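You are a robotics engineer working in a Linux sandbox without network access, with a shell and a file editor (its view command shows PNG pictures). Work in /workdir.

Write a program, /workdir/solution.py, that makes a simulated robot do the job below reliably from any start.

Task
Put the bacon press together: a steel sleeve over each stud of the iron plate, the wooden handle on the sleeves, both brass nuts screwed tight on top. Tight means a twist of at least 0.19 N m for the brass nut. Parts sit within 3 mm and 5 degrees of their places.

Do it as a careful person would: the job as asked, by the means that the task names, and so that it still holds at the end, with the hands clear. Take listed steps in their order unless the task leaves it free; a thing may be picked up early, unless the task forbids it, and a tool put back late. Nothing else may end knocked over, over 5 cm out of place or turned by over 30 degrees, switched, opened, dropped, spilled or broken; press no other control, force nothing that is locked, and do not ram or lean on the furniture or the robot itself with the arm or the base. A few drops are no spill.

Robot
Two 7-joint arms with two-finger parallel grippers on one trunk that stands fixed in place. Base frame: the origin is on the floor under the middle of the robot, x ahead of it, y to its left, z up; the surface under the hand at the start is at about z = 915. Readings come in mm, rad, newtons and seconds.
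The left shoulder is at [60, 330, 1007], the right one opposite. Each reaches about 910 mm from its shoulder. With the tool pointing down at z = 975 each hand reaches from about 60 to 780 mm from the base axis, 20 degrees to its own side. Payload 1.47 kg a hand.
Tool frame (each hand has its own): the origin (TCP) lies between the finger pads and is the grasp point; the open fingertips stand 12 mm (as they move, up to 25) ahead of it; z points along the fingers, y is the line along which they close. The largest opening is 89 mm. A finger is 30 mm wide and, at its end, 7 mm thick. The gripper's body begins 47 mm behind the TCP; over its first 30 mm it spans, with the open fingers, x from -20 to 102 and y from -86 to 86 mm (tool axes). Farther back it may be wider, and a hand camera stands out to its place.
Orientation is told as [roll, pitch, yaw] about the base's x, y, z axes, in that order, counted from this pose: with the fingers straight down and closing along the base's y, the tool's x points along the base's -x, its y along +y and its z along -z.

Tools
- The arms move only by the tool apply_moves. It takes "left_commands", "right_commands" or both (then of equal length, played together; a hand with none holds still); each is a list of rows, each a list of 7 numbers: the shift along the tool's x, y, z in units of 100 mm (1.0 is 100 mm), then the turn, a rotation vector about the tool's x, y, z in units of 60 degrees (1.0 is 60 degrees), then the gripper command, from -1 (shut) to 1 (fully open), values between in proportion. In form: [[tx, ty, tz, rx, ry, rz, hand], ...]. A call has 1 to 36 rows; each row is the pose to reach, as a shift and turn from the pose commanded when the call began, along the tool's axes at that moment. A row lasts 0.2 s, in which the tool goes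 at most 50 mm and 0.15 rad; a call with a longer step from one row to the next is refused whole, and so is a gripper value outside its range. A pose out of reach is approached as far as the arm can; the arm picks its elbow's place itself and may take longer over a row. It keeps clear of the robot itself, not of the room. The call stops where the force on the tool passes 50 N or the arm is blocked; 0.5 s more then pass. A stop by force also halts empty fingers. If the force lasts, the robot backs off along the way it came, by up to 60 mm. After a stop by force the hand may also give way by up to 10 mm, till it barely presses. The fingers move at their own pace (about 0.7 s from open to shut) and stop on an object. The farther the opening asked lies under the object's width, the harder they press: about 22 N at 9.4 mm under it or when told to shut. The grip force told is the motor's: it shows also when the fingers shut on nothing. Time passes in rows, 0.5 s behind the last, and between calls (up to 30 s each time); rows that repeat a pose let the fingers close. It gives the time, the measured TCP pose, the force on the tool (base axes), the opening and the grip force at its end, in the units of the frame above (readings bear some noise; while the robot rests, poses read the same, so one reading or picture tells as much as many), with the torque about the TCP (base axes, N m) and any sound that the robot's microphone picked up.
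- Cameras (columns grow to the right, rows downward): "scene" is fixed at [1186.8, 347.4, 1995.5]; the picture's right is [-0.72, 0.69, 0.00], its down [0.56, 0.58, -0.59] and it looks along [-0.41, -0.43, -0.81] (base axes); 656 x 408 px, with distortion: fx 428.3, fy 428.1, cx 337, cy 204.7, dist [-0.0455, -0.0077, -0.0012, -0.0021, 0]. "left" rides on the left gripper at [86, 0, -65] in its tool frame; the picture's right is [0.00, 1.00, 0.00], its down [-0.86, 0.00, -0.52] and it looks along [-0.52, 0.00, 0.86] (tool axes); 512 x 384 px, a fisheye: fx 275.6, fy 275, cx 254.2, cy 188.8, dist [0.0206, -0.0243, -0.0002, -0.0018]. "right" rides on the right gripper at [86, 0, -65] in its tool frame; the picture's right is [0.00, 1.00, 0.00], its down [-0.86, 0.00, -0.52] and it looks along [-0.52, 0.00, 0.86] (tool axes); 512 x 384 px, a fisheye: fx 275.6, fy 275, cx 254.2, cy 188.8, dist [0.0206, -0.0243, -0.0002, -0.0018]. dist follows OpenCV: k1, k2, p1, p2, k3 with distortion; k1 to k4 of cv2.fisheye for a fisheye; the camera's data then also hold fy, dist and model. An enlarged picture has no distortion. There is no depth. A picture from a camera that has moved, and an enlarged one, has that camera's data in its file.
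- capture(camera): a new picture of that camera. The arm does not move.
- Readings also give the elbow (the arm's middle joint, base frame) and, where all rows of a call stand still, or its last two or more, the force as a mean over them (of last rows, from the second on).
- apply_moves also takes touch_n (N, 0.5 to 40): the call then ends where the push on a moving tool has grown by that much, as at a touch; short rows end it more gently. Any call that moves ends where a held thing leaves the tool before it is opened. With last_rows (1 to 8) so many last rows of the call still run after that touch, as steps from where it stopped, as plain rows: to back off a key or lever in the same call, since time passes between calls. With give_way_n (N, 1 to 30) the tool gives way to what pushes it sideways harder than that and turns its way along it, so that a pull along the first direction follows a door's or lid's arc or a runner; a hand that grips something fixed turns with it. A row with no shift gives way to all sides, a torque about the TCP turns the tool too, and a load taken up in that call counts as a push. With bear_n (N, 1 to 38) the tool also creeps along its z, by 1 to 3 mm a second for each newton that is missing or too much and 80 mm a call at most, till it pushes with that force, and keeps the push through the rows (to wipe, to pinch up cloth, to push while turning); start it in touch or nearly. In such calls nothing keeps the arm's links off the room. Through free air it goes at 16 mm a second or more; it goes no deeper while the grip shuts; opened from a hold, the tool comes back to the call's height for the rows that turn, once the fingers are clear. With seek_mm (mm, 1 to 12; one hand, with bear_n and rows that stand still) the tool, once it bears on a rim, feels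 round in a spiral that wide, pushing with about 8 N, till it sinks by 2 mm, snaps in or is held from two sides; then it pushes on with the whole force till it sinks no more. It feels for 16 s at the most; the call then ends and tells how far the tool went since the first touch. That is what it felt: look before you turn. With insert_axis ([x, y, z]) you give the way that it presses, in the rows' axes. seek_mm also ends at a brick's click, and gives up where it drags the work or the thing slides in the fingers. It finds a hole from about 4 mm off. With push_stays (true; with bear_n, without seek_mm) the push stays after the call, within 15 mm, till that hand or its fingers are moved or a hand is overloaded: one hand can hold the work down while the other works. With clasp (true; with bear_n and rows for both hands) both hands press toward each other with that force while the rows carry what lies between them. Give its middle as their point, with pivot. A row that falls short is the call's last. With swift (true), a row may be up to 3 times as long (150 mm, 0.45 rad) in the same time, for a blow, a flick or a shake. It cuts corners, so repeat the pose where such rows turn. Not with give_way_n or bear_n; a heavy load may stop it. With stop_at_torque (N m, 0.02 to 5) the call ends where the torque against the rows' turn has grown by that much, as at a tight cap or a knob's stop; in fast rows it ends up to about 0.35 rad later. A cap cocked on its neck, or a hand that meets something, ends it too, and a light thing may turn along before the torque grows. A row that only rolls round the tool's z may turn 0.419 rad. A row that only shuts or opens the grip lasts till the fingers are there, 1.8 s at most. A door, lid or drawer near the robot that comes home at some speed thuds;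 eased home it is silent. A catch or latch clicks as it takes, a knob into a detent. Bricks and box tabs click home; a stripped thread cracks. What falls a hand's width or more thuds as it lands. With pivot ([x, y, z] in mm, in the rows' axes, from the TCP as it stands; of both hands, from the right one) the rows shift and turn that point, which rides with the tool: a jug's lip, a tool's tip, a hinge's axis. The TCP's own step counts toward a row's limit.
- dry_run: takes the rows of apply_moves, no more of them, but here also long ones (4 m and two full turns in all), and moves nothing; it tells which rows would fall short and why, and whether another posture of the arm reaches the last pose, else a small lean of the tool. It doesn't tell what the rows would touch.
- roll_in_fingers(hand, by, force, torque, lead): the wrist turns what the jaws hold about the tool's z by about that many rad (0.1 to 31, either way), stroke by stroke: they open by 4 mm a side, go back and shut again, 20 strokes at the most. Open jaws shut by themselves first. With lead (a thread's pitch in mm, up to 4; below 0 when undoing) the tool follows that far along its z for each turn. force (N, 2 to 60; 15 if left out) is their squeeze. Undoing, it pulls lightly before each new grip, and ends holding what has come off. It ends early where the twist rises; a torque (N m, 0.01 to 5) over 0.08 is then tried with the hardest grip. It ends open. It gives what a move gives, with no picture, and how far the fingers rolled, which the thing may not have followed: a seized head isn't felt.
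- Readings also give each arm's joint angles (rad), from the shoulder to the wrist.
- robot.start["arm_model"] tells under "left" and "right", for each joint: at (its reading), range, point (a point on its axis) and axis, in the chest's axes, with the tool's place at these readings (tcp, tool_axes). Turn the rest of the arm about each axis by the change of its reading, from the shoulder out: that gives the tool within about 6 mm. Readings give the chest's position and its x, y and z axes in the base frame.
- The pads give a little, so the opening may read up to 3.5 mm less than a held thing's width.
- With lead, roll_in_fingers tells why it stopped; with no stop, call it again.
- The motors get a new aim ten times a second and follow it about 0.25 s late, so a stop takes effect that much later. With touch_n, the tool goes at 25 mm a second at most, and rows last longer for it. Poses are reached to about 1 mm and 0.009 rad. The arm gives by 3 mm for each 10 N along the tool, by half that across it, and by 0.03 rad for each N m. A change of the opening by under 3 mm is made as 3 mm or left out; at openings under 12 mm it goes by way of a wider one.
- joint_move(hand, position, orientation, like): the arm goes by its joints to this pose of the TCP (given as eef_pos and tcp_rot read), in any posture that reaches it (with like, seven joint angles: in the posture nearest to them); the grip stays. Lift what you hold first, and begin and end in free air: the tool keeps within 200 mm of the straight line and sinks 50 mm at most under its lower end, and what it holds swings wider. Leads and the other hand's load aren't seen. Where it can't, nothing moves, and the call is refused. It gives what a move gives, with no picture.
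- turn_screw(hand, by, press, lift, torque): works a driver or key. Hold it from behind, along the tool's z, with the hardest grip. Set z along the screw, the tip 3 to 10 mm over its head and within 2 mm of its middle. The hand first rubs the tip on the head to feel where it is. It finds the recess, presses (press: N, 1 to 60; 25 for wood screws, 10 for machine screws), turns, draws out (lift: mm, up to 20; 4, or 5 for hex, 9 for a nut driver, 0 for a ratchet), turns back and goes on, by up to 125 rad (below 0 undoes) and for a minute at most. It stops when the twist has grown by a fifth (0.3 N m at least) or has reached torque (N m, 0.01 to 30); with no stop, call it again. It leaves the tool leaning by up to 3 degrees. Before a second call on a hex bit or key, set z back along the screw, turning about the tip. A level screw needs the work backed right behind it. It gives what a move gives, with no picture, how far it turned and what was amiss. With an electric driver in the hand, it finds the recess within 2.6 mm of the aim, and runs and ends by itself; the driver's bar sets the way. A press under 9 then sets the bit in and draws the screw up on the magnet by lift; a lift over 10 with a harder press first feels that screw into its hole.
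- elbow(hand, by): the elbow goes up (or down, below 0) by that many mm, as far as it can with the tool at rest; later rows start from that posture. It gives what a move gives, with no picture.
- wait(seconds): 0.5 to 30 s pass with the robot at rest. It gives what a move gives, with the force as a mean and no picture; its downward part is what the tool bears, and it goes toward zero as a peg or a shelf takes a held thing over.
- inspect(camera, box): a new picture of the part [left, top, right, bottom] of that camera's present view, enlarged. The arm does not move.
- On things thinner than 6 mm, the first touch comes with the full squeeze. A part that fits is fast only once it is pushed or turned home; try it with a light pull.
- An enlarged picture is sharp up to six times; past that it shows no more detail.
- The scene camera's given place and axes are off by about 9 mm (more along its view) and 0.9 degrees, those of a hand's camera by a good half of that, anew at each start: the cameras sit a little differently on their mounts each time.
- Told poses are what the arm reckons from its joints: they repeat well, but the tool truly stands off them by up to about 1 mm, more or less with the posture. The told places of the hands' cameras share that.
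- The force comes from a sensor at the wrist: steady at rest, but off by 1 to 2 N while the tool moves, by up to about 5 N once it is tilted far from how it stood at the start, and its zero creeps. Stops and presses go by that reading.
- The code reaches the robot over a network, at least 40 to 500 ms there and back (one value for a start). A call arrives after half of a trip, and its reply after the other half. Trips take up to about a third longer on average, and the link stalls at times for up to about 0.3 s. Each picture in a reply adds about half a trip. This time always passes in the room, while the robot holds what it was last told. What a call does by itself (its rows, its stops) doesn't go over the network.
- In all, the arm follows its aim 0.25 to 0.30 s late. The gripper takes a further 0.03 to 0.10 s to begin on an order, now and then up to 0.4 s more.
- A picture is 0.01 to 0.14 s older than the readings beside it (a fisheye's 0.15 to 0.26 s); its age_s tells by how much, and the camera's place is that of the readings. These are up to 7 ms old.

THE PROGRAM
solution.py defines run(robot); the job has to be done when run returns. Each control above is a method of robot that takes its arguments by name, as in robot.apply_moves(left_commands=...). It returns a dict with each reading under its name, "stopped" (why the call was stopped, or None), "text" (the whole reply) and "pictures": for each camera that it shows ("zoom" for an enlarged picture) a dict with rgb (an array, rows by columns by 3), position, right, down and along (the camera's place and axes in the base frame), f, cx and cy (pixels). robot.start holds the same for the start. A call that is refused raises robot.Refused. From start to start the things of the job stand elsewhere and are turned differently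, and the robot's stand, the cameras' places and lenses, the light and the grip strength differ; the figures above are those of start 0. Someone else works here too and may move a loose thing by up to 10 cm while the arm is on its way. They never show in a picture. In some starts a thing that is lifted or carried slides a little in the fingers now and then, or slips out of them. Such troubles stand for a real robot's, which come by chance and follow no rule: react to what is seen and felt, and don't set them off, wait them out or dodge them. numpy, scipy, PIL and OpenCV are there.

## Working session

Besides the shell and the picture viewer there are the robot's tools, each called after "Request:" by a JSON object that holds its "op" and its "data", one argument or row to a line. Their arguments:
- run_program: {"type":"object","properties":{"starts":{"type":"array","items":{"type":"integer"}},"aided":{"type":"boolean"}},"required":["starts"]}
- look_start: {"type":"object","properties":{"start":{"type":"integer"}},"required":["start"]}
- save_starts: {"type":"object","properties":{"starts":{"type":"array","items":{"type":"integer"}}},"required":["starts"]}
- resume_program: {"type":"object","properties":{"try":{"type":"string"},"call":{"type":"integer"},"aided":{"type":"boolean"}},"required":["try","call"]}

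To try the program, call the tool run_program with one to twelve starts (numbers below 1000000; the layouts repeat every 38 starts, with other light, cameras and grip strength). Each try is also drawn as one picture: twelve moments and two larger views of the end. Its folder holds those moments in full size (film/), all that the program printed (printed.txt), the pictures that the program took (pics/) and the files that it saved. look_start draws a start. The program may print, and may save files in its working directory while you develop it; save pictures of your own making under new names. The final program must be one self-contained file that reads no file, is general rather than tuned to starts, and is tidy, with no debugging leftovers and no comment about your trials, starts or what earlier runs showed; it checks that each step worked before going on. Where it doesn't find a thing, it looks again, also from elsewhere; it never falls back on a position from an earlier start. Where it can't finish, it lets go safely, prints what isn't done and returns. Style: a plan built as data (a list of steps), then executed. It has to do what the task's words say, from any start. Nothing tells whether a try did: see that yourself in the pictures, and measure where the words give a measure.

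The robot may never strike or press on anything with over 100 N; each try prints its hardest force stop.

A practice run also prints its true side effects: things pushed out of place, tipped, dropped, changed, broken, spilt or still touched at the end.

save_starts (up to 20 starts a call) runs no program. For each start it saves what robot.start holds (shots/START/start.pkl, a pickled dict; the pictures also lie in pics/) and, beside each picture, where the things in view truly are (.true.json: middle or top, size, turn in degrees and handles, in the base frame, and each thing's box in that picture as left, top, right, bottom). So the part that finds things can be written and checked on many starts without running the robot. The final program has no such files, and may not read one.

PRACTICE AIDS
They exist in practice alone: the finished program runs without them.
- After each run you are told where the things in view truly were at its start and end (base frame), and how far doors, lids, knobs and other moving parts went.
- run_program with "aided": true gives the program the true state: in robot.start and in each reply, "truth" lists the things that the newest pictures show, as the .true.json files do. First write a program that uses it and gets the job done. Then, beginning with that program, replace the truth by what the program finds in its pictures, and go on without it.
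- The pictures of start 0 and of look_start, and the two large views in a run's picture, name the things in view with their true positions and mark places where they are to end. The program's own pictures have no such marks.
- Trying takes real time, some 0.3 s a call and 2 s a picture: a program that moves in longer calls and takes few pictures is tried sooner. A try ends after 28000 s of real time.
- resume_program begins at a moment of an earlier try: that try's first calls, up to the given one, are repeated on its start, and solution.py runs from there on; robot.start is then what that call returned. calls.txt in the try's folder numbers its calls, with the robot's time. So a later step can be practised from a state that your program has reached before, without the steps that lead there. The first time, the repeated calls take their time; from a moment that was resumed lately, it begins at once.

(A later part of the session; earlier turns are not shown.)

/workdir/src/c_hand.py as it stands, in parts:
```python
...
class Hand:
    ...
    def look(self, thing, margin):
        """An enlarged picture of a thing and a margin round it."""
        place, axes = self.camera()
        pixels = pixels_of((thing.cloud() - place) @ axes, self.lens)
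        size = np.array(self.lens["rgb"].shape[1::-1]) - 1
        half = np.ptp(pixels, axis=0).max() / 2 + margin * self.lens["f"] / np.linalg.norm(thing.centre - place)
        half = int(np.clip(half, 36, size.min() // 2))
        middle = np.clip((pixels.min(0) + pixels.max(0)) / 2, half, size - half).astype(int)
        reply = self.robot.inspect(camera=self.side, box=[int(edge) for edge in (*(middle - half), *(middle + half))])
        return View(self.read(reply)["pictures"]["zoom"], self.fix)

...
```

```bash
        hidden = (share < 1.0) & (z < 29.0) & (np.abs(y) < np.interp(z, [-36, -14, 12, 14], [90, 24, 20, 11]))
        return framed & ~hidden

    def take(self, thing):
        self.held = replace(thing, centre=(thing.centre - self.tcp) @ self.axes, axes=self.axes.T @ thing.axes)

    def load(self):
        """The held part in the base frame."""
        return replace(self.held, centre=self.tcp + self.axes @ self.held.centre, axes=self.axes @ self.held.axes)


# Choosing grips

@dataclass(frozen=True, eq=False)
class Grip:
    """A tool pose that takes a part, and the part as it then lies in the tool's frame."""
    tcp: np.ndarray
    axes: np.ndarray
    held: Thing
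    lean: float


def pose_for(held, target):
    """The tool pose that brings a held part to a target."""
    axes = target.axes @ held.axes.T
    return target.centre - axes @ held.centre, axes


def carried(thing):
    """The thing at the height where it passes over the studs."""
    depth = (thing.kind.height if thing.upright else thing.kind.width) / 2
    return replace(thing, centre=np.r_[thing.centre[:2], max(CLEAR + depth, thing.centre[2])])


def grip_on(part, heading, lean):
    kind, axes, slope = part.kind, tool_axes(heading, lean), np.sin(np.radians(abs(lean)))
    if part.upright:
        touch, final_lean = -0.2 * lean, lean
        rise = max(kind.height / 2 - kind.bite, 2.5 + (15.0 + touch) * slope - kind.height / 2)
    else:
        touch, final_lean, rise = -np.sign(lean) * (15.0 - (kind.width / 2 - 2.0) / slope), lean - 90.0 * np.sign(lean), 0.0
    tcp = part.centre + UP * rise - axes @ [touch, 0.0, FINGERTIP]
    return Grip(tcp, axes, Thing(kind, (part.centre - tcp) @ axes, tool_axes(0.0, final_lean).T), lean)


def grips_on(part):
    if not part.upright:
        headings, leans = bearing(part.axes[:, 2]) + np.array([0.0, 180.0]), (-28.0, 62.0)
    elif part.kind.round:
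        headings, leans = np.arange(0.0, 360.0, 15.0), (0.0, 10.0, 20.0, 30.0)
    else:
        headings, leans = bearing(part.axes[:, 0]) + np.array([0.0, 180.0]), (0.0, 10.0, 20.0, 30.0)
    return [grip_on(part, heading, lean) for heading in headings for lean in leans]


def opening_for(kind):
    return kind.width + 18.0


def clearance(tcp, axes, opening, points):
    """Least distance between the gripper and some points."""
    gap = opening / 2
    boxes = np.array([[-15, 15, gap + 8, 3, 26], [-15, 15, gap + 18, -20, 3], [-20, 20, gap + 42, -77, -20],
                      [20, 102, 35, -95, -47], [-45, 45, 66, -250, -77]])
    x, y, z = ((points - tcp) @ axes).T[:, :, None]
    beyond = [np.maximum(boxes[:, 0] - x, x - boxes[:, 1]), np.abs(y) - boxes[:, 2],
              np.maximum(boxes[:, 3] - z, z - boxes[:, 4])]
    return np.linalg.norm(np.maximum(beyond, 0.0), axis=0).min()


def crowding(tcp, axes, kind, obstacles):
    """A cost that grows as the open gripper comes near other things."""
    room = clearance(tcp, axes, opening_for(kind), obstacles)
    return max(0.0, 16.0 - room) / 3.0 + (0.0 if room > 2.0 else 20.0)
E
cat > d_job.py <<'E'


# The job

STATIONS = [("left", [390.0, 190.0, 1190.0], 0.0), ("right", [390.0, -190.0, 1190.0], 0.0),
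            ("left", [570.0, 170.0, 1170.0], 5.0), ("right", [570.0, -170.0, 1170.0], -5.0),
            ("left", [520.0, 0.0, 1150.0], 90.0), ("right", [520.0, 0.0, 1150.0], -90.0),
            ("left", [520.0, 360.0, 1170.0], 30.0), ("right", [520.0, -360.0, 1170.0], -30.0)]
CALIBRATION_VIEWS = [(50.0, 0.0, [40.0, 0.0, 190.0]), (50.0, 0.0, [0.0, 0.0, 110.0]), (110.0, 0.0, [10.0, 45.0, 110.0]),
                     (110.0, 0.0, [10.0, -45.0, 110.0]), (180.0, 0.0, [0.0, 0.0, 110.0]), (180.0, 25.0, [0.0, 0.0, 120.0]),
                     (180.0, 0.0, [60.0, 0.0, 110.0]), (240.0, 0.0, [0.0, 0.0, 110.0])]


class Scene:
    """What one survey has found: the plate, the parts on its studs, the loose parts and bare counter."""

    def __init__(self):
        self.plate, self.seated, self.loose = None, [], []
        self.bare = np.zeros(Chart.GROUND.shape[:2], bool)

    def missing(self, kind):
        return kind.count - sum(thing.kind is kind for thing in self.seated + self.loose)

    def seats(self, kind):
        offsets = (STUD_OFFSET, -STUD_OFFSET) if kind.round else (0.0,)
        places = [self.plate.centre + offset * self.plate.axes[:, 0] for offset in offsets]
        return [Thing(kind, np.r_[place[:2], kind.seat], self.plate.axes) for place in places]

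    def free_seats(self, kind):
        taken = [thing.centre for thing in self.seated if thing.kind is kind]
        return [seat for seat in self.seats(kind) if all(apart(seat.centre, place) > 20.0 for place in taken)]

    def floor(self, point):
        if self.plate and (np.abs((point - self.plate.centre) @ self.plate.axes)[:2] < [86.0, 54.0]).all():
            return COUNTER + PLATE.height
        return COUNTER

    def standing(self, apart_from=None):
        """Points that fill everything known to stand above the plate's top."""
        clouds = [thing.cloud() for thing in self.seated + self.loose if thing is not apart_from]
        if self.plate:
            clouds += [np.linspace(seat.centre - UP * 20.0, np.r_[seat.centre[:2], STUD_TIP], 15)
                       for seat in self.seats(SLEEVE)]
        return np.vstack(clouds + [np.zeros((1, 3))])

    def obstacles(self, apart_from):
        on_plate = self.floor(apart_from.centre) > COUNTER
        return np.vstack([self.standing(apart_from)] + ([] if on_plate else [self.plate.cloud()]))

    def spots(self, kind):
        """Places on bare counter where a part may be set down, the handiest first."""
        free = Chart.GROUND[::15, ::15][Chart.shrunk(self.bare, kind.length / 2 + 30.0)[::15, ::15]]
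        nearest = sorted(free, key=lambda place: apart(place, [430.0, 0.0]))[:12]
        return [Thing(kind, np.r_[place[:2], COUNTER + kind.height / 2], np.eye(3)) for place in nearest]


class Job:
    def __init__(self, robot):
        self.robot = robot
        self.hands = {side: Hand(robot, side) for side in ("left", "right")}
        self.scene, self.stale = Scene(), True
        self.plate_way = np.array([0.0, 1.0, 0.0])
        self.blocked = []

    def use(self, hand):
        for other in self.hands.values():
            if other is not hand:
                other.park()
        hand.withdraw()
        return hand

    # Looking round

    def survey(self):
        """Look from one station after another until everything is accounted for."""
        scene = Scene()
        for station in STATIONS:
            self.scan(scene, *station)
            if scene.plate and not any(scene.missing(kind) > 0 for kind in PARTS):
                break
        note('survey', [(t.kind.name, t.centre, round(t.score, 2), t.upright) for t in [scene.plate] + scene.loose if t], 'seated', [(t.kind.name, t.centre, round(t.score, 2)) for t in scene.seated])  #D
        if not scene.plate:
            raise Mishap("the plate is nowhere to be seen")
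        self.scene, self.stale = scene, False

    def scan(self, scene, side, tcp, heading):
        hand = self.use(self.hands[side])
        hand.go(np.array(tcp), tool_axes(heading), opening=0.0)
        view = hand.capture()
        chart = Chart(view, hand.sees(Chart.GROUND))
        scene.bare |= chart.bare
        if not scene.plate:
            self.find_plate(scene, view, chart)
        if scene.plate:
            self.find_seated(scene, hand)
        for kind in PARTS:
            if scene.missing(kind) > 0:
                self.find_loose(scene, hand, view, chart, kind)

    def find_plate(self, scene, view, chart):
        for guess in chart.patches(PLATE):
            guess = replace(guess, centre=np.r_[guess.centre[:2], COUNTER + PLATE.height / 2])
            plate = view.fit(guess, level(PLATE, 16.0, 6.0), 2.0)
            note('  plate', plate.centre, plate.score)  #D
            if plate.score > 1.4:
                same_way = plate.axes[:, 0] @ self.plate_way > 0.0
                scene.plate = plate if same_way else replace(plate, axes=yawed(180.0) @ plate.axes)
                self.plate_way = scene.plate.axes[:, 0]
                return

    def find_seated(self, scene, hand):
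        for kind in PARTS:
            for seat in scene.free_seats(kind):
                handle_on = not scene.free_seats(HANDLE)
                if kind is SLEEVE and handle_on:
                    scene.seated.append(seat)
                elif (kind is not NUT or handle_on) and hand.sees(seat.cloud()).all():
                    found = hand.look(seat, 14.0).fit(seat, level(kind, 7.0, 3.0), 0.9)
                    note('  seat', kind.name, found.centre - seat.centre, found.score)  #D
                    if found.score > SURE:
                        scene.seated.append(found)

    def find_loose(self, scene, hand, view, chart, kind):
        def unexplained(point):
            """Whether no known thing lies on the sight line through a point."""
            known = scene.standing() - view.place
            sight = unit(point - view.place)
            return np.linalg.norm(known - np.outer(known @ sight, sight), axis=1).min() > 7.0

        if kind is SLEEVE:
            specks = [speck for speck in chart.specks() if unexplained(speck)][:14]
            guesses = [recognise(view, kind, speck, scene.floor(speck), 18.0, 1.5) for speck in specks]
            note('  specks', [(g.centre[:2].round(), round(g.score, 2), g.upright) for g in guesses if g.score > 0.5])  #D
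            guesses = sorted((guess for guess in guesses if guess.score > 0.55), key=lambda guess: -guess.score)[:6]
        else:
            guesses = chart.patches(kind)
        for guess in guesses:
            if scene.missing(kind) > 0 and unexplained(guess.centre):
                close, floor = hand.look(guess, 25.0), scene.floor(guess.centre)
                if kind.round:
                    found = recognise(close, kind, guess.centre, floor, 16.0, 0.9)
                else:
                    guess = replace(guess, centre=np.r_[guess.centre[:2], floor + kind.height / 2])
                    found = close.fit(guess, level(kind, 14.0, 7.0), 1.8)
                note('  loose', kind.name, found.centre, round(found.score, 2), found.upright)  #D
                others = [thing for thing in scene.seated + scene.loose if thing.kind is kind]
                if found.score > SURE and all(apart(found.centre, other.centre) > 17.0 for other in others):
                    scene.loose.append(found)

    def calibrate(self, side):
        """Find how the camera sits on a hand from views of one round part."""
        hand, scene = self.hands[side], Scene()
        for station in (station for station in STATIONS if station[0] == side):
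            self.scan(scene, *station)
            marks = [thing for thing in scene.loose if thing.kind.round and thing.upright]
            if marks:
                break
        else:
            raise Mishap(f"the {side} camera sees no round part")
        mark = min(marks, key=lambda thing: abs(apart(thing.centre, hand.shoulder) - 430.0))
        top, sightings, misses = mark.centre[2] + mark.kind.height / 2, [], []
        face = UP * mark.kind.height / 2
        for heading, lean, offset in CALIBRATION_VIEWS:
            axes = tool_axes(hand.azimuth(mark.centre) + hand.sign * heading, lean)
            hand.go(hand.drawn_in(mark.centre + face - axes @ offset, axes), axes)
            span = 20.0 if len(sightings) < 2 else 10.0
            view = hand.look(mark, span + 4.0)
            nearer = shift(unit(view.place - mark.centre) * 10.0, 1.0)
            found = view.fit(mark, level(mark.kind, span) + [nearer], 0.7)
            if found.score > SURE:
                sightings.append((view, view.project(found.centre + face)))
                hand.fix, point, misses = bundle(sightings, np.r_[mark.centre[:2], top])
                mark = replace(mark, centre=point - face)
        note('calibrated', side, mark.kind.name, mark.centre, hand.fix[:3], np.degrees(hand.fix[3:]), len(sightings), np.std(misses))  #D
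        if len(sightings) < 6 or np.std(misses) > 0.6:
            hand.fix = np.zeros(6)
            raise Mishap(f"the {side} camera's views do not agree")

    # Fetching and fitting a part

    def fit(self, kind, number):
        """See to it that so many parts of a kind are on the studs."""
        for _ in range(4):
            if self.stale:
                self.survey()
            if kind.count - len(self.scene.free_seats(kind)) >= number:
                return
            self.stale = True
            hand, part, grip, target = self.choose(kind)
            self.pick(hand, part, grip)
            if target.centre[2] == kind.seat:
                self.mount(hand, target)
            else:
                self.set_down(hand, target)
        raise Mishap(f"the {kind.name} is not on the studs")

    def choose(self, kind):
        """The easiest way to bring a part to a seat, or else to a spot from where that can be done."""
        scene, ways = self.scene, []
        for part in (thing for thing in scene.loose if thing.kind is kind):
            obstacles = scene.obstacles(part)
            for hand in self.hands.values():
                routes = {}
                for grip in grips_on(part):
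                    lifted = grip.tcp + carried(part).centre - part.centre
                    poses = [(tcp, grip.axes) for tcp in (grip.tcp, hand.backed_off(grip.tcp, grip.axes), lifted)]
                    cost = hand.strain(poses) + abs(grip.lean) / 12.0
                    if cost == np.inf:
                        continue
                    cost += crowding(grip.tcp, grip.axes, kind, obstacles)
                    cost += 6.0 * sum(apart(grip.tcp, tcp) < 25.0 and abs(grip.axes[:, 1] @ axes[:, 1]) > 0.85
                                      for tcp, axes in self.blocked)
                    if grip.lean not in routes:
                        routes[grip.lean] = self.routes(hand, grip.held, part.upright, obstacles)
                    for extra, target in routes[grip.lean]:
                        swing = hand.wrist_at(*pose_for(grip.held, target)) - hand.wrist_at(grip.tcp, grip.axes)
                        extra += abs(swing) / 150.0 + apart(part.centre, target.centre) / 400.0
                        ways.append((cost + extra, hand, part, grip, target))
        if not ways:
            raise Mishap(f"no {kind.name} is in sight and within reach")
        cost, *way = min(ways, key=lambda way: way[0])
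        note('choose', kind.name, 'cost', round(cost, 1), way[0].side, way[1].centre, 'hd', round(bearing(way[2].axes[:, 1]) - 90), 'lean', way[2].lean, '->', way[3].centre, round(bearing(way[3].axes[:, 0])))  #D
        return way

    def routes(self, hand, held, to_seat, obstacles):
        """Costs and targets for a held part: free seats if it may go there, and else spots on the counter."""
        kind, routes = held.kind, []
        for seat in self.scene.free_seats(kind) if to_seat else []:
            for yaw in np.arange(0.0, 360.0, 20.0 if kind.round else 180.0):
                target = replace(seat, axes=yawed(yaw) @ seat.axes)
                routes.append((hand.strain([pose_for(held, t) for t in (target, carried(target))]), target))
        if all(cost == np.inf for cost, _ in routes):
            for spot in self.scene.spots(kind):
                for yaw in np.arange(0.0, 360.0, 30.0):
                    target = replace(spot, axes=yawed(yaw))
                    cost = hand.strain([pose_for(held, t) for t in (target, carried(target))])
                    if cost < np.inf:
                        cost += crowding(*pose_for(held, target), kind, obstacles)
                        routes.append((10.0 + cost + apart(spot.centre, [430.0, 0.0]) / 50.0, target))
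        return sorted((route for route in routes if route[0] < np.inf), key=lambda route: route[0])[:24]

    def pick(self, hand, part, grip):
        kind = part.kind
        self.use(hand).go(hand.backed_off(grip.tcp, grip.axes), grip.axes, opening=opening_for(kind))
        turning = [spin(UP, 15.0, 10.0)] if not part.upright else []
        part = hand.look(part, 16.0).fit(part, level(kind, 12.0, 5.0) + turning, 0.7 if kind.round else 1.2)
        note(' hover', part.centre, part.score)  #D
        if part.score < SURE:
            raise Mishap(f"the {kind.name} is no longer where it was")
        grip = max(grips_on(part), key=lambda other: np.trace(other.axes.T @ grip.axes))
        touched = hand.move(grip.tcp - grip.axes[:, 2] * (kind.bite + 8.0), grip.axes, step=20.0, rest=0)
        touched = touched or hand.move(grip.tcp, grip.axes, step=2.5, touch_n=4.0)
        if touched and np.linalg.norm(hand.tcp - grip.tcp) > 3.0:
            self.blocked.append((grip.tcp, grip.axes))
            raise Mishap(f"the fingers met something on their way to the {kind.name}")
        hand.set_opening(0.0)
        if abs(hand.width - kind.width + 1.0) > 3.0:
            raise Mishap(f"the fingers did not close on the {kind.name}")
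        hand.take(replace(part, axes=grip.axes @ grip.held.axes))
        if part.upright:
            gripped = hand.look(part, 8.0).fit(hand.load(), level(kind, 4.0, 2.0), 0.4)
            note(' gripped', gripped.centre - part.centre, gripped.score)  #D
            if gripped.score > SURE:
                hand.take(gripped)
        hand.go(hand.tcp + carried(part).centre - part.centre, hand.axes, step=20.0)

    def check_hold(self, hand):
        """Measure again how the part lies in the fingers."""
        part = hand.load()
        view = hand.look(part, 12.0)
        across, sight = hand.axes[:, 1], unit(view.place - part.centre)
        still = view.fit(part, level(part.kind, 1.0, 0.5), 0.3)
        note(' hold', (still.centre - part.centre) @ hand.axes, still.score, part.score)  #D
        if np.linalg.norm(still.centre - part.centre) > 0.35 or still.score < 0.75 * part.score:
            freedoms = [shift(np.cross(across, sight), 12.0), shift(sight * 6.0, 2.0), shift(across, 0.0),
                        spin(across, max(part.kind.length, part.kind.height) / 3.0, 25.0)]
            slid = view.fit(view.fit(part, freedoms, 0.6), [(twist, 1.0) for twist, _ in freedoms], 0.3)
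            note(' slid', (slid.centre - part.centre) @ hand.axes, np.degrees(Rotation.from_matrix(part.axes.T @ slid.axes).as_rotvec()), slid.score)  #D
            still = slid if slid.score > still.score else still
        if still.score < 0.6:
            raise Mishap(f"the {part.kind.name} cannot be made out in the fingers")
        hand.take(still)

    def mount(self, hand, seat):
        """Put the held part over the stud or studs and lower it to its seat."""
        kind = seat.kind
        for _ in range(3):
            seat = self.aim(hand, seat)
            if self.lower(hand, seat):
                return self.release(hand)
            hand.move(hand.tcp + carried(hand.load()).centre - hand.load().centre, step=10.0)
        raise Mishap(f"the {kind.name} does not go down on the stud")

    def aim(self, hand, seat):
        """The seat as this hand's camera finds it from close by, beside the part that it holds."""
        kind = seat.kind
        tcp, axes = pose_for(hand.held, carried(seat))
        ahead, across = np.cross(axes[:, 1], axes[:, 2] * [0, 0, 1]), axes[:, 1]
        asides = [-22.0 * unit(ahead)] if kind.round else [-25.0 * unit(ahead) + s * 36.0 * across for s in (1, -1)]
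        aside = max(asides, key=lambda offset: hand.slack(tcp + offset, axes))
        hand.go(hand.drawn_in(tcp + aside, axes) if hand.slack(tcp + aside, axes) < 2.0 else tcp + aside, axes, step=30.0)
        guess = Thing(STUD if kind.round else STUDS, np.r_[seat.centre[:2], STUD_TIP], seat.axes)
        studs = hand.look(guess, 12.0).fit(guess, level(guess.kind, 9.0, 3.0), 0.45)
        note(' studs', studs.centre - guess.centre, studs.score)  #D
        if studs.score < SURE:
            raise Mishap("the stud is not where it was")
        self.check_hold(hand)
        return replace(seat, centre=np.r_[studs.centre[:2], kind.seat], axes=studs.axes)

    def lower(self, hand, seat):
        """Thread the held part on by feel; tells whether it came to rest on its seat."""
        kind = seat.kind
        home, axes = pose_for(hand.held, seat)
        rim = home + UP * (STUD_TIP - kind.seat + kind.height / 2)
        hand.settle(rim + UP * 4.0, axes)
        if hand.move(rim - UP * 4.5, axes, step=0.8, touch_n=4.0) and hand.tcp[2] > rim[2] - 3.0:
            down = [float(value) for value in -hand.axes[2]]
            hand.rows([np.zeros(6)] * 3, bear_n=6.0, seek_mm=2.5, insert_axis=down)
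            if hand.tcp[2] > rim[2] - 3.0:
                return False
        for above, step, push in ((5.0, 4.0, 9.0), (-3.0, 0.8, 5.0)):
            if hand.tcp[2] > home[2] + above + 0.5:
                hand.move(np.r_[hand.tcp[:2], home[2] + above], step=step, touch_n=push)
        note(' seat depth', hand.tcp - home)  #D
        return hand.tcp[2] < home[2] + 2.5

    def release(self, hand):
        kind, hand.held = hand.held.kind, None
        hand.set_opening(opening_for(kind))
        hand.withdraw()

    def set_down(self, hand, target):
        """Stand the held part on the counter."""
        hand.go(*pose_for(hand.held, carried(target)), step=30.0)
        tcp, axes = pose_for(hand.held, target)
        if not hand.move(tcp + UP * 14.0, axes, step=5.0, touch_n=5.0):
            hand.move(tcp - UP * 6.0, axes, step=1.0, touch_n=3.5)
        self.release(hand)

    # Screwing a nut tight

    def tighten(self, index):
        if self.stale:
            self.survey()
        seat = self.scene.seats(NUT)[index]
        hand = max(self.hands.values(), key=lambda hand: -apart(hand.shoulder, seat.centre))
        self.stale = True
        heading = hand.azimuth(seat.centre) + hand.sign * 166.0
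        nut = self.find_nut(self.use(hand), seat, heading)
        grip = grip_on(nut, heading, 0.0)
        hand.go(grip.tcp + UP * (NUT.bite + 5.0), grip.axes, step=15.0)
        hand.settle(grip.tcp, grip.axes)
        for _ in range(6):
            reply = hand.read(self.robot.roll_in_fingers(hand=hand.side, by=12.0, lead=1.0, torque=TWIST_WANTED))
            note(' roll', hand.tcp, reply['text'][:400])  #D
            if reply["stopped"]:
                break
        hand.set_opening(opening_for(NUT))
        hand.withdraw()
        self.find_nut(hand, seat, heading)

    def find_nut(self, hand, seat, heading):
        """Measure a nut on its stud from above and aslant."""
        axes, nut, sightings, face = tool_axes(heading), seat, [], UP * NUT.height / 2
        for offset in ([70.0, 0.0, 50.0], [0.0, 0.0, 50.0]):
            hand.go(hand.drawn_in(seat.centre + face - axes @ offset, axes), axes, opening=opening_for(NUT))
            view = hand.look(nut, 12.0)
            nut = view.fit(nut, level(NUT, 8.0) + [shift(unit(view.place - nut.centre) * 8.0, 1.0)], 0.5)
            if nut.score < SURE:
                raise Mishap("no nut is to be seen on the stud")
            sightings.append((view, view.project(nut.centre + face)))
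        top = least_squares(lambda point: misses_of(sightings, point), nut.centre + face)
        note(' nut', top.x - face, nut.centre, top.fun)  #D
        return replace(nut, centre=top.x - face, axes=np.eye(3))

    # Ending

    def let_go(self):
        """Set down what a hand still holds and draw the hands back."""
        self.stale = True
        for hand in self.hands.values():
            if hand.held:
                part = hand.load()
                hand.move(hand.tcp + carried(part).centre - part.centre, step=10.0)
                routes = self.routes(hand, hand.held, False, self.scene.standing())
                if routes:
                    self.set_down(hand, routes[0][1])
            hand.withdraw()

    def clear(self):
        for hand in self.hands.values():
            hand.park()


def misses_of(sightings, point):
    """By how many mm each view's sight line misses a point."""
    return np.ravel([(view.project(point) - pixel) / view.scale(point) for view, pixel in sightings])


def bundle(sightings, guess):
    """A camera's offset on its mount and the place of a point of known height that it saw."""
    def residuals(values):
        for view, _ in sightings:
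            view.correct(values[:6])
        priors = values / [4.0, 4.0, 8.0, 0.007, 0.007, 0.007, 30.0, 30.0, 0.5]
        return np.r_[misses_of(sightings, guess + values[6:]) / 0.2, priors]

    values = least_squares(residuals, np.zeros(9), x_scale=[1, 1, 1, 0.01, 0.01, 0.01, 1, 1, 1]).x
    return values[:6], guess + values[6:], residuals(values)[:-9] * 0.2


PLAN = [
    ("calibrate the left camera", Job.calibrate, ("left",)),
    ("calibrate the right camera", Job.calibrate, ("right",)),
    ("put a sleeve over the first stud", Job.fit, (SLEEVE, 1)),
    ("put a sleeve over the second stud", Job.fit, (SLEEVE, 2)),
    ("put the handle on the sleeves", Job.fit, (HANDLE, 1)),
    ("put the first nut on", Job.fit, (NUT, 1)),
    ("put the second nut on", Job.fit, (NUT, 2)),
    ("screw the first nut tight", Job.tighten, (0,)),
    ("screw the second nut tight", Job.tighten, (1,)),
    ("take the hands clear", Job.clear, ()),
]
TRIES = 6


def run(robot):
    job = Job(robot)
    for done, (title, action, arguments) in enumerate(PLAN):
        note('==', title)  #D
        for _ in range(TRIES):
            try:
                action(job, *arguments)
                break
            except (Mishap, robot.Refused) as trouble:
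                print(f"{title}: {trouble}")
                try:
                    job.let_go()
                except (Mishap, robot.Refused) as further:
                    print(f"letting go: {further}")
        else:
            print("Not done: " + "; ".join(step[0] for step in PLAN[done:]))
            return
    print("The press is assembled and both nuts are tight.")
E
cat > /workdir/dev/build.py <<'E'
import sys
src=''.join(open('/workdir/src/'+f).read() for f in('a_base.py','b_see.py','c_hand.py','d_job.py'))
if 'final' in sys.argv:
    src=''.join(l for l in src.splitlines(True) if not l.rstrip().endswith('#D'))
else:
    src+='''

import time as _time
_T0=_time.time(); _LOG=[None]
np.set_printoptions(precision=2,suppress=True,linewidth=200,legacy='1.25')
def note(*a):
    if _LOG[0] is None: _LOG[0]=open('log.txt','w')
    print('%4d'%(_time.time()-_T0),*[round(x,2) if isinstance(x,float) else x for x in a],file=_LOG[0],flush=True)
_print=print
def print(*a,**k):
    _print(*a,**k)
    if not k: note('PRINT',*a)
'''
    for f in sys.argv[1:]: src+='\n'+open(f).read()
open('/workdir/solution.py','w').write(src)
E
cd /workdir && python dev/build.py && cat > dev/t9.py <<'E'
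import sys,pickle,json,glob,time
sys.path.insert(0,'/workdir'); import os; os.chdir('/tmp')
import solution as S
from solution import *
S.note=lambda *a:_p(*a) if a[0]=='choose' else None
import builtins; _p=builtins.print
class R: pass
for n in range(28):
    r=R(); r.start=pickle.load(open(f'/workdir/shots/{n}/start.pkl','rb'))
    T=json.load(open(glob.glob(f'/workdir/shots/{n}/pics/*scene.true.json')[0])); T=T if isinstance(T,list) else T['things']
    j=Job(r); sc=j.scene
    for t in T:
        for k in (PLATE,)+PARTS:
            if k.name in t['name']:
                th=Thing(k,np.r_[t['centre'][:2],COUNTER+k.height/2],yawed(t.get('yaw',0)))
                if k is PLATE: sc.plate=th
                else: sc.loose.append(th)
    _p('start',n,'stud slack',[round(max(h.slack(np.r_[s.centre[:2],1031],tool_axes(0)) for h in j.hands.values())) for s in sc.seats(NUT)])
    for k in (SLEEVE,SLEEVE,HANDLE,NUT,NUT):
        try:
            t0=time.time(); hand,part,grip,target=j.choose(k); sc.loose.remove(part); sc.seated.append(target)
        except Mishap as m: _p('   FAIL',k.name,m)
E
python dev/t9.py > /tmp/plan.txt; awk '/^start/{printf "\n%s ",$0} /choose/{for(i=1;i<=NF;i++) if($i=="lean") l=$(i+1); printf "| %s %s %s l%d ",substr($2,1,1),$4,substr($5,1,1),l} /FAIL/{printf "%s",$0}' /tmp/plan.txt
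```

```text
start 0 stud slack [69, 90] | s 0.3 r l0 | s 0.7 l l0 | h 0.6 l l0 | n 0.3 r l0 | n 0.4 r l0 
start 1 stud slack [38, 12] | s 0.9 r l0 | s 1.3 r l10 | h 2.4 l l20 | n 0.4 r l0 | n 1.2 l l10 
start 2 stud slack [173, 144] | s 0.4 r l0 | s 1.4 r l10 | h 0.8 r l0 | n 0.3 r l0 | n 0.5 r l0 
start 3 stud slack [74, 39] | s 0.3 r l0 | s 0.7 l l0 | h 1.7 l l10 | n 0.3 r l0 | n 0.7 r l0 
start 4 stud slack [96, 81] | s 0.3 l l0 | s 0.6 l l0 | h 0.6 l l0 | n 0.4 l l0 | n 2.5 r l20 
start 5 stud slack [108, 81] | s 0.3 r l0 | s 1.2 r l10 | h 1.8 l l10 | n 0.4 r l0 | n 0.6 r l0 
start 6 stud slack [37, 66] | s 0.3 l l0 | s 1.1 l l0 | h 0.6 l l0 | n 0.8 l l0 | n 2.2 r l20 
start 7 stud slack [127, 62] | s 0.4 r l0 | s 0.7 l l0 | h 0.7 l l0 | n 0.5 l l0 | n 0.5 r l0 
start 8 stud slack [25, 4] | s 1.1 r l10 | s 1.3 l l10 | h 1.9 r l10 | n 1.2 r l10 | n 2.3 r l20 
start 9 stud slack [177, 159] | s 0.4 r l0 | s 0.9 l l0 | h 0.7 l l0 | n 0.3 r l0 | n 0.6 r l0 
start 10 stud slack [152, 135] | s 0.3 l l0 | s 0.7 r l0 | h 0.6 l l0 | n 0.5 r l0 | n 1.6 r l10 
start 11 stud slack [141, 108] | s 0.3 r l0 | s 1.5 l l10 | h 0.8 l l0 | n 0.3 l l0 | n 0.6 r l0 
start 12 stud slack [76, 105] | s 0.6 l l0 | s 0.9 l l0 | h 0.9 l l0 | n 1.1 l l0 | n 1.4 r l10 
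start 13 stud slack [123, 85] | s 0.6 l l0 | s 1.7 l l0 | h 0.7 l l0 | n 0.3 l l0 | n 0.4 r l0 
start 14 stud slack [77, 28] | s 0.3 r l0 | s 1.3 r l10 | h 1.5 r l10 | n 0.3 r l0 | n 1.2 l l10 
start 15 stud slack [112, 84] | s 0.3 l l0 | s 1.9 l l10 | h 2.8 l l10 | n 0.3 r l0 | n 1.1 r l10 
start 16 stud slack [164, 121] | s 0.3 r l0 | s 0.5 l l0 | h 0.7 l l0 | n 0.3 r l0 | n 0.7 r l0 
start 17 stud slack [90, 123] | s 1.2 r l10 | s 1.2 l l10 | h 0.9 l l0 | n 0.6 r l0 | n 0.7 l l0 
start 18 stud slack [52, 18] | s 0.2 r l0 | s 1.3 l l10 | h 1.5 r l10 | n 0.4 r l0 | n 1.5 r l10 
start 19 stud slack [146, 112] | s 0.7 r l0 | s 2.5 r l20 | h 0.7 r l0 | n 0.5 r l0 | n 0.8 r l0 
start 20 stud slack [66, 27] | s 1.1 l l10 | s 2.3 l l20 | h 2.3 l l20 | n 0.4 r l0 | n 1.3 r l10 
start 21 stud slack [69, 96] | s 0.2 r l0 | s 0.6 l l0 | h 0.6 l l0 | n 0.4 r l0 | n 0.5 l l0 
start 22 stud slack [129, 160] | s 0.4 l l0 | s 0.6 l l0 | h 1.2 l l0 | n 0.3 r l0 | n 1.6 l l10 
start 23 stud slack [34, 42] | s 0.4 l l0 | s 1.1 r l0 | h 1.8 l l10 | n 0.6 r l0 | n 1.0 l l0 
start 24 stud slack [53, 13] | s 0.6 r l0 | s 2.0 l l20 | h 3.0 r l20 | n 0.4 r l0 | n 1.4 r l10 
start 25 stud slack [122, 156] | s 0.3 l l0 | s 0.5 l l0 | h 0.9 l l0 | n 0.4 r l0 | n 0.8 r l0 
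start 26 stud slack [157, 122] | s 0.4 l l0 | s 1.7 l l10 | h 0.5 l l0 | n 0.3 r l0 | n 0.4 r l0 
start 27 stud slack [152, 172] | s 0.3 l l0 | s 0.8 l l0 | h 1.0 l l0 | n 0.4 r l0 | n 0.8 r l0 
```

Request:
{"op": "run_program", "data": {
  "starts": [10,8,0]
}}

```text
start 10: the program crashed; ended at 5 s after 3 calls; force stops 0; side effects: none; picture: runs/017_start10/film.png
truly, at the start (base frame, mm): cast iron press plate middle [474.0, -17.0, 954.0], turned -91.0 degrees; steel sleeve middle [524.0, 128.0, 933.0], turned -34.0 degrees; steel sleeve middle [338.0, 166.0, 933.0], turned 135.0 degrees; wooden press handle middle [456.0, 164.0, 924.0], turned -93.0 degrees; brass nut middle [700.0, -170.0, 922.0], turned -58.0 degrees; brass nut middle [394.0, -240.0, 922.0], turned -79.0 degrees
truly, at the end (base frame, mm): cast iron press plate middle [474.0, -17.0, 954.0], turned -91.0 degrees; steel sleeve middle [524.0, 128.0, 933.0], turned -34.0 degrees; steel sleeve middle [338.0, 166.0, 933.0], turned 135.0 degrees; wooden press handle middle [456.0, 164.0, 924.0], turned -93.0 degrees; brass nut middle [700.0, -170.0, 922.0], turned -58.0 degrees; brass nut middle [394.0, -240.0, 922.0], turned -79.0 degrees; serving platter middle [730.0, 90.0, 929.0], turned -90.0 degrees
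Traceback (most recent call last):
  File "solution.py", line 997, in run
    action(job, *arguments)
    ~~~~~~^^^^^^^^^^^^^^^^^
  File "solution.py", line 718, in calibrate
    self.scan(scene, *station)
    ~~~~~~~~~^^^^^^^^^^^^^^^^^
  File "solution.py", line 653, in scan
    view = hand.capture()
  File "solution.py", line 465, in capture
    return View(self.read(self.robot.capture(camera=self.side))["pictures"][self.side], self.fix)
                ~~~~~~~~~^^^^^^^^^^^^^^^^^^^^^^^^^^^^^^^^^^^^^^
  File "solution.py", line 365, in read
    self.tcp = np.array(reply[self.side + "_eef_pos"], float)
                        ~~~~~^^^^^^^^^^^^^^^^^^^^^^^^
KeyError: 'left_eef_pos'

start 8: the program crashed; ended at 5 s after 3 calls; force stops 0; side effects: none; picture: runs/017_start8/film.png
truly, at the start (base frame, mm): cast iron press plate middle [643.0, -7.0, 954.0], turned -102.0 degrees; steel sleeve middle [701.0, 223.0, 933.0], turned -39.0 degrees; steel sleeve middle [532.0, -26.0, 933.0], turned 92.0 degrees; wooden press handle middle [523.0, 97.0, 924.0], turned -78.0 degrees; brass nut middle [647.0, -206.0, 922.0], turned -113.0 degrees; brass nut middle [567.0, -173.0, 922.0], turned -23.0 degrees
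truly, at the end (base frame, mm): cast iron press plate middle [643.0, -7.0, 954.0], turned -102.0 degrees; steel sleeve middle [701.0, 223.0, 933.0], turned -39.0 degrees; steel sleeve middle [532.0, -26.0, 933.0], turned 92.0 degrees; wooden press handle middle [523.0, 97.0, 924.0], turned -78.0 degrees; brass nut middle [647.0, -206.0, 922.0], turned -113.0 degrees; brass nut middle [567.0, -173.0, 922.0], turned -23.0 degrees
Traceback (most recent call last):
  File "solution.py", line 997, in run
    action(job, *arguments)
    ~~~~~~^^^^^^^^^^^^^^^^^
  File "solution.py", line 718, in calibrate
    self.scan(scene, *station)
    ~~~~~~~~~^^^^^^^^^^^^^^^^^
  File "solution.py", line 653, in scan
    view = hand.capture()
  File "solution.py", line 465, in capture
    return View(self.read(self.robot.capture(camera=self.side))["pictures"][self.side], self.fix)
                ~~~~~~~~~^^^^^^^^^^^^^^^^^^^^^^^^^^^^^^^^^^^^^^
  File "solution.py", line 365, in read
    self.tcp = np.array(reply[self.side + "_eef_pos"], float)
                        ~~~~~^^^^^^^^^^^^^^^^^^^^^^^^
KeyError: 'left_eef_pos'

start 0: the program crashed; ended at 5 s after 3 calls; force stops 0; side effects: none; picture: runs/017_start0/film.png
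truly, at the start (base frame, mm): cast iron press plate middle [560.0, 4.0, 954.0], turned -75.0 degrees; steel sleeve middle [611.0, -143.0, 933.0], turned -43.0 degrees; steel sleeve middle [552.0, 309.0, 933.0], turned -112.0 degrees; wooden press handle middle [430.0, 188.0, 924.0], turned -55.0 degrees; brass nut middle [422.0, 1.0, 922.0], turned -161.0 degrees; brass nut middle [557.0, -210.0, 922.0], turned 96.0 degrees
truly, at the end (base frame, mm): cast iron press plate middle [560.0, 4.0, 954.0], turned -75.0 degrees; steel sleeve middle [611.0, -143.0, 933.0], turned -43.0 degrees; steel sleeve middle [552.0, 309.0, 933.0], turned -112.0 degrees; wooden press handle middle [430.0, 188.0, 924.0], turned -55.0 degrees; brass nut middle [422.0, 1.0, 922.0], turned -161.0 degrees; brass nut middle [557.0, -210.0, 922.0], turned 96.0 degrees
Traceback (most recent call last):
  File "solution.py", line 997, in run
    action(job, *arguments)
    ~~~~~~^^^^^^^^^^^^^^^^^
  File "solution.py", line 718, in calibrate
    self.scan(scene, *station)
    ~~~~~~~~~^^^^^^^^^^^^^^^^^
  File "solution.py", line 653, in scan
    view = hand.capture()
  File "solution.py", line 465, in capture
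    return View(self.read(self.robot.capture(camera=self.side))["pictures"][self.side], self.fix)
                ~~~~~~~~~^^^^^^^^^^^^^^^^^^^^^^^^^^^^^^^^^^^^^^
  File "solution.py", line 365, in read
    self.tcp = np.array(reply[self.side + "_eef_pos"], float)
                        ~~~~~^^^^^^^^^^^^^^^^^^^^^^^^
KeyError: 'left_eef_pos'
```

```bash
cd /workdir && sed -i 's/View(self.read(self.robot.capture(camera=self.side))\["pictures"\]/View(self.robot.capture(camera=self.side)["pictures"]/; s/View(self.read(reply)\["pictures"\]/View(reply["pictures"]/' src/c_hand.py && python dev/build.py && wc -l src/*
```

```text
  174 src/a_base.py
  172 src/b_see.py
  218 src/c_hand.py
  444 src/d_job.py
 1008 total
```

Request:
{"op": "run_program", "data": {
  "starts": [10,8,0]
}}

```text
start 10: the program ran to its end; ended at 902 s after 377 calls; force stops 0; side effects: none; picture: runs/018_start10/film.png
truly, at the start (base frame, mm): cast iron press plate middle [474.0, -17.0, 954.0], turned -91.0 degrees; steel sleeve middle [524.0, 128.0, 933.0], turned -34.0 degrees; steel sleeve middle [338.0, 166.0, 933.0], turned 135.0 degrees; wooden press handle middle [456.0, 164.0, 924.0], turned -93.0 degrees; brass nut middle [700.0, -170.0, 922.0], turned -58.0 degrees; brass nut middle [394.0, -240.0, 922.0], turned -79.0 degrees
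truly, at the end (base frame, mm): cast iron press plate middle [473.0, -13.0, 954.0], turned -92.0 degrees; steel sleeve middle [475.0, 32.0, 944.0], turned -47.0 degrees; steel sleeve middle [471.0, -58.0, 944.0], turned 113.0 degrees; wooden press handle middle [473.0, -14.0, 971.0], turned -93.0 degrees; brass nut middle [475.0, 32.0, 987.0], turned -56.0 degrees; brass nut middle [471.0, -58.0, 987.0], turned -85.0 degrees
truly, parts that move: cutlery drawer slides from 0 (shut) to 480 (open) mm: 0 at the start, 0 to 0 on the way, 0 at the end
put a sleeve over the second stud: the sleeve is no longer where it was
put a sleeve over the second stud: the sleeve is no longer where it was
put a sleeve over the second stud: the sleeve is no longer where it was
put the first nut on: the nut slipped out of the right hand
The press is assembled and both nuts are tight.

start 8: the program ran to its end; ended at 299 s after 202 calls; force stops 0; side effects: none; picture: runs/018_start8/film.png
truly, at the start (base frame, mm): cast iron press plate middle [643.0, -7.0, 954.0], turned -102.0 degrees; steel sleeve middle [701.0, 223.0, 933.0], turned -39.0 degrees; steel sleeve middle [532.0, -26.0, 933.0], turned 92.0 degrees; wooden press handle middle [523.0, 97.0, 924.0], turned -78.0 degrees; brass nut middle [647.0, -206.0, 922.0], turned -113.0 degrees; brass nut middle [567.0, -173.0, 922.0], turned -23.0 degrees
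truly, at the end (base frame, mm): cast iron press plate middle [643.0, -7.0, 954.0], turned -102.0 degrees; steel sleeve middle [701.0, 223.0, 933.0], turned -39.0 degrees; steel sleeve middle [634.0, -52.0, 944.0], turned 85.0 degrees; wooden press handle middle [523.0, 97.0, 924.0], turned -78.0 degrees; brass nut middle [647.0, -206.0, 922.0], turned -113.0 degrees; brass nut middle [567.0, -173.0, 922.0], turned -23.0 degrees; serving platter middle [880.0, 90.0, 929.0], turned -90.0 degrees
put a sleeve over the second stud: the sleeve is no longer where it was
put a sleeve over the second stud: the sleeve is no longer where it was
put a sleeve over the second stud: the sleeve is no longer where it was
put a sleeve over the second stud: the sleeve is no longer where it was
put a sleeve over the second stud: the sleeve is no longer where it was
put a sleeve over the second stud: the sleeve is no longer where it was
Not done: put a sleeve over the second stud; put the handle on the sleeves; put the first nut on; put the second nut on; screw the first nut tight; screw the second nut tight; take the hands clear

start 0: the program ran to its end; ended at 369 s after 233 calls; force stops 0; side effects: none; picture: runs/018_start0/film.png
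truly, at the start (base frame, mm): cast iron press plate middle [560.0, 4.0, 954.0], turned -75.0 degrees; steel sleeve middle [611.0, -143.0, 933.0], turned -43.0 degrees; steel sleeve middle [552.0, 309.0, 933.0], turned -112.0 degrees; wooden press handle middle [430.0, 188.0, 924.0], turned -55.0 degrees; brass nut middle [422.0, 1.0, 922.0], turned -161.0 degrees; brass nut middle [557.0, -210.0, 922.0], turned 96.0 degrees
truly, at the end (base frame, mm): cast iron press plate middle [560.0, 4.0, 954.0], turned -75.0 degrees; steel sleeve middle [611.0, -143.0, 933.0], turned -43.0 degrees; steel sleeve middle [549.0, 48.0, 944.0], turned -137.0 degrees; wooden press handle middle [430.0, 188.0, 924.0], turned -55.0 degrees; brass nut middle [422.0, 1.0, 922.0], turned -161.0 degrees; brass nut middle [557.0, -210.0, 922.0], turned 96.0 degrees
put a sleeve over the second stud: the sleeve is no longer where it was
put a sleeve over the second stud: the sleeve is no longer where it was
put a sleeve over the second stud: the sleeve is no longer where it was
put a sleeve over the second stud: the sleeve is no longer where it was
put a sleeve over the second stud: the sleeve is no longer where it was
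put a sleeve over the second stud: the sleeve is no longer where it was
Not done: put a sleeve over the second stud; put the handle on the sleeves; put the first nut on; put the second nut on; screw the first nut tight; screw the second nut tight; take the hands clear
```

```bash
cd /workdir; ls runs/018_start0; grep -v ' mv ' runs/018_start0/log.txt | cut -c1-330 | head -70
```

```text
calls.txt
film
film.png
log.txt
pics
printed.txt
solution.py
   0 == calibrate the left camera
   8   plate [561.14   2.04 919.  ] 2.13
  11   seat handle [-1.88 -5.95  0.  ] 0.43
  13   seat sleeve [5.91 4.36 0.  ] 0.22
  14   seat sleeve [3.93 5.26 0.  ] 0.22
  16   loose handle [431.96 184.94 924.  ] 1.8 True
  18   loose nut [424.51   0.07 922.5 ] 2.16 True
  23   specks [(array([552., 303.]), 1.24, True), (array([357., 329.]), 0.99, False), (array([628., -70.]), 0.94, False), (array([571.,  83.]), 0.86, False), (array([534., -66.]), 0.79, False), (array([609., 358.]), 0.56, False), (array([356., 328.]), 1.01, False), (array([564., -57.]), 0.74, False)]
  27   loose sleeve [552.97 304.56 933.  ] 1.61 True
  30   loose sleeve [356.78 326.75 924.  ] 1.04 False
  65 calibrated left nut [423.01  -0.59 922.58] [ 3.42 -0.86 -3.99] [ 0.09 -0.31 -0.02] 8 0.14
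  65 == calibrate the right camera
  78   plate [556.76   2.87 919.  ] 2.49
  80   seat handle [ 1.73 -5.91  0.  ] 0.22
  82   seat sleeve [ 7.05 -0.63  0.  ] 0.34
  84   seat sleeve [ 6.42 -3.55  0.  ] 0.35
  86   loose handle [427.3  186.02 924.  ] 2.16 True
  88   loose nut [419.27   0.54 922.5 ] 2.22 True
  90   loose nut [ 552.68 -210.72  922.5 ] 2.1 True
  95   specks [(array([597., -59.]), 1.2, False), (array([534., -75.]), 1.2, False), (array([495.,  54.]), 0.79, False), (array([493.,  51.]), 0.78, False), (array([545., -73.]), 1.17, False), (array([ 311., -431.]), 0.96, False), (array([598., -59.]), 1.27, False), (array([ 314., -248.]), 0.52, False), (array([ 313., -298.]), 0
 101   loose sleeve [603.81 -43.94 932.  ] 1.18 False
 104   loose sleeve [542.68 -73.67 932.  ] 0.99 False
 148 calibrated right nut [422.06   1.26 922.04] [-0.31  1.93  2.38] [-0.04  0.09 -0.13] 8 0.16
 148 == put a sleeve over the first stud
 162   plate [560.32   1.24 919.  ] 2.18
 164   seat handle [-0.72 -5.85  0.  ] 0.38
 166   seat sleeve [5.81 6.28 0.  ] 0.17
 168   seat sleeve [3.31 7.38 0.  ] 0.26
 170   loose handle [430.06 186.53 924.  ] 2.03 True
 172   loose nut [422.39  -0.4  922.5 ] 2.22 True
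 176   specks [(array([550., 306.]), 1.11, True), (array([354., 331.]), 0.92, False), (array([570.,  83.]), 0.83, False), (array([534., -69.]), 0.7, False), (array([568., 360.]), 0.53, False), (array([608., 361.]), 0.54, False), (array([354., 330.]), 1.04, False), (array([549., 306.]), 0.96, True), (array([531., -63.]), 0.55, Fa
 182   loose sleeve [551.92 307.21 933.  ] 1.53 True
 184   loose sleeve [354.06 329.84 924.  ] 1.01 False
 200   seat handle [-0.71 -6.91  0.  ] 0.23
 201   seat sleeve [ 4.1  -0.71  0.  ] 0.36
 203   seat sleeve [ 5.48 -1.49  0.  ] 0.34
 221   seat handle [ 2.63 -3.48  0.  ] 0.33
 223   seat sleeve [-5.31 -1.61  0.  ] 0.26
 225   seat sleeve [-5.43 -1.23  0.  ] 0.29
 227   loose nut [ 556.61 -211.97  922.5 ] 2.18 True
 227 survey [('plate', array([560.32,   1.24, 919.  ]), 2.18, True), ('handle', array([430.06, 186.53, 924.  ]), 2.03, True), ('nut', array([422.39,  -0.4 , 922.5 ]), 2.22, True), ('sleeve', array([551.92, 307.21, 933.  ]), 1.53, True), ('sleeve', array([354.06, 329.84, 924.  ]), 1.01, False), ('nut', array([ 556.61, -211.97,  9
 227 choose sleeve cost 0.7 left [551.92 307.21 933.  ] hd -210 lean 0.0 -> [549.21  44.85 944.  ] 124
 241  hover [552.3  308.03 933.  ] 1.82
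 257  gripped [-1.62 -1.27  0.  ] 1.59
 269  studs [0.18 2.52 0.  ] 1.81
 271  hold [ 1.02 -0.86  0.  ] 1.48 1.59
 271  slid [ 1.16 -0.83 -0.06] [ 0.    0.35 -0.  ] 1.51
 294  seat depth [ 0.42 -0.09  0.35]
 308   plate [559.48   1.46 919.  ] 2.26
 311   seat handle [-0.12 -6.3   0.  ] 0.39
 312   seat sleeve [0.13 1.57 0.  ] 0.93
 314   seat sleeve [3.36 6.48 0.  ] 0.19
 317   loose handle [429.63 186.43 924.  ] 2.03 True
 319   loose nut [422.1   -0.45 922.5 ] 2.15 True
 323   specks [(array([500.,  67.]), 0.53, False), (array([353., 331.]), 0.93, False), (array([533., -68.]), 0.77, False), (array([569.,  84.]), 0.79, False), (array([354., 331.]), 0.89, False), (array([589.,  -4.]), 0.83, False), (array([603., 361.]), 0.5, False), (array([531., -63.]), 0.64, False)]
 330   loose sleeve [353.87 329.74 924.  ] 1.05 False
 344   seat handle [ 1.48 -4.49  0.  ] 0.24
 346   seat sleeve [ 5.87 -2.    0.  ] 0.36
 360   seat handle [ 4.93 -3.43  0.  ] 0.37
 361   seat sleeve [-4.81 -1.84  0.  ] 0.3
 363   loose nut [ 556.55 -212.21  922.5 ] 2.12 True
 363 survey [('plate', array([559.48,   1.46, 919.  ]), 2.26, True), ('handle', array([429.63, 186.43, 924.  ]), 2.03, True), ('nut', array([422.1 ,  -0.45, 922.5 ]), 2.15, True), ('sleeve', array([353.87, 329.74, 924.  ]), 1.05, False), ('nut', array([ 556.55, -212.21,  922.5 ]), 2.12, True)] seated [('sleeve', array([548.04,  
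 363 == put a sleeve over the second stud
 363 choose sleeve cost 14.4 left [353.87 329.74 924.  ] hd -193 lean -28.0 -> [430.  60. 933.] 150
 372  hover [361.55 335.05 924.  ] 0.37
 372 PRINT put a sleeve over the second stud: the sleeve is no longer where it was
 382   plate [559.82   1.23 919.  ] 2.21
 384   seat handle [-0.26 -6.8   0.  ] 0.39
 385   seat sleeve [-0.18  1.53  0.  ] 0.97
 387   seat sleeve [4.08 6.01 0.  ] 0.27
```

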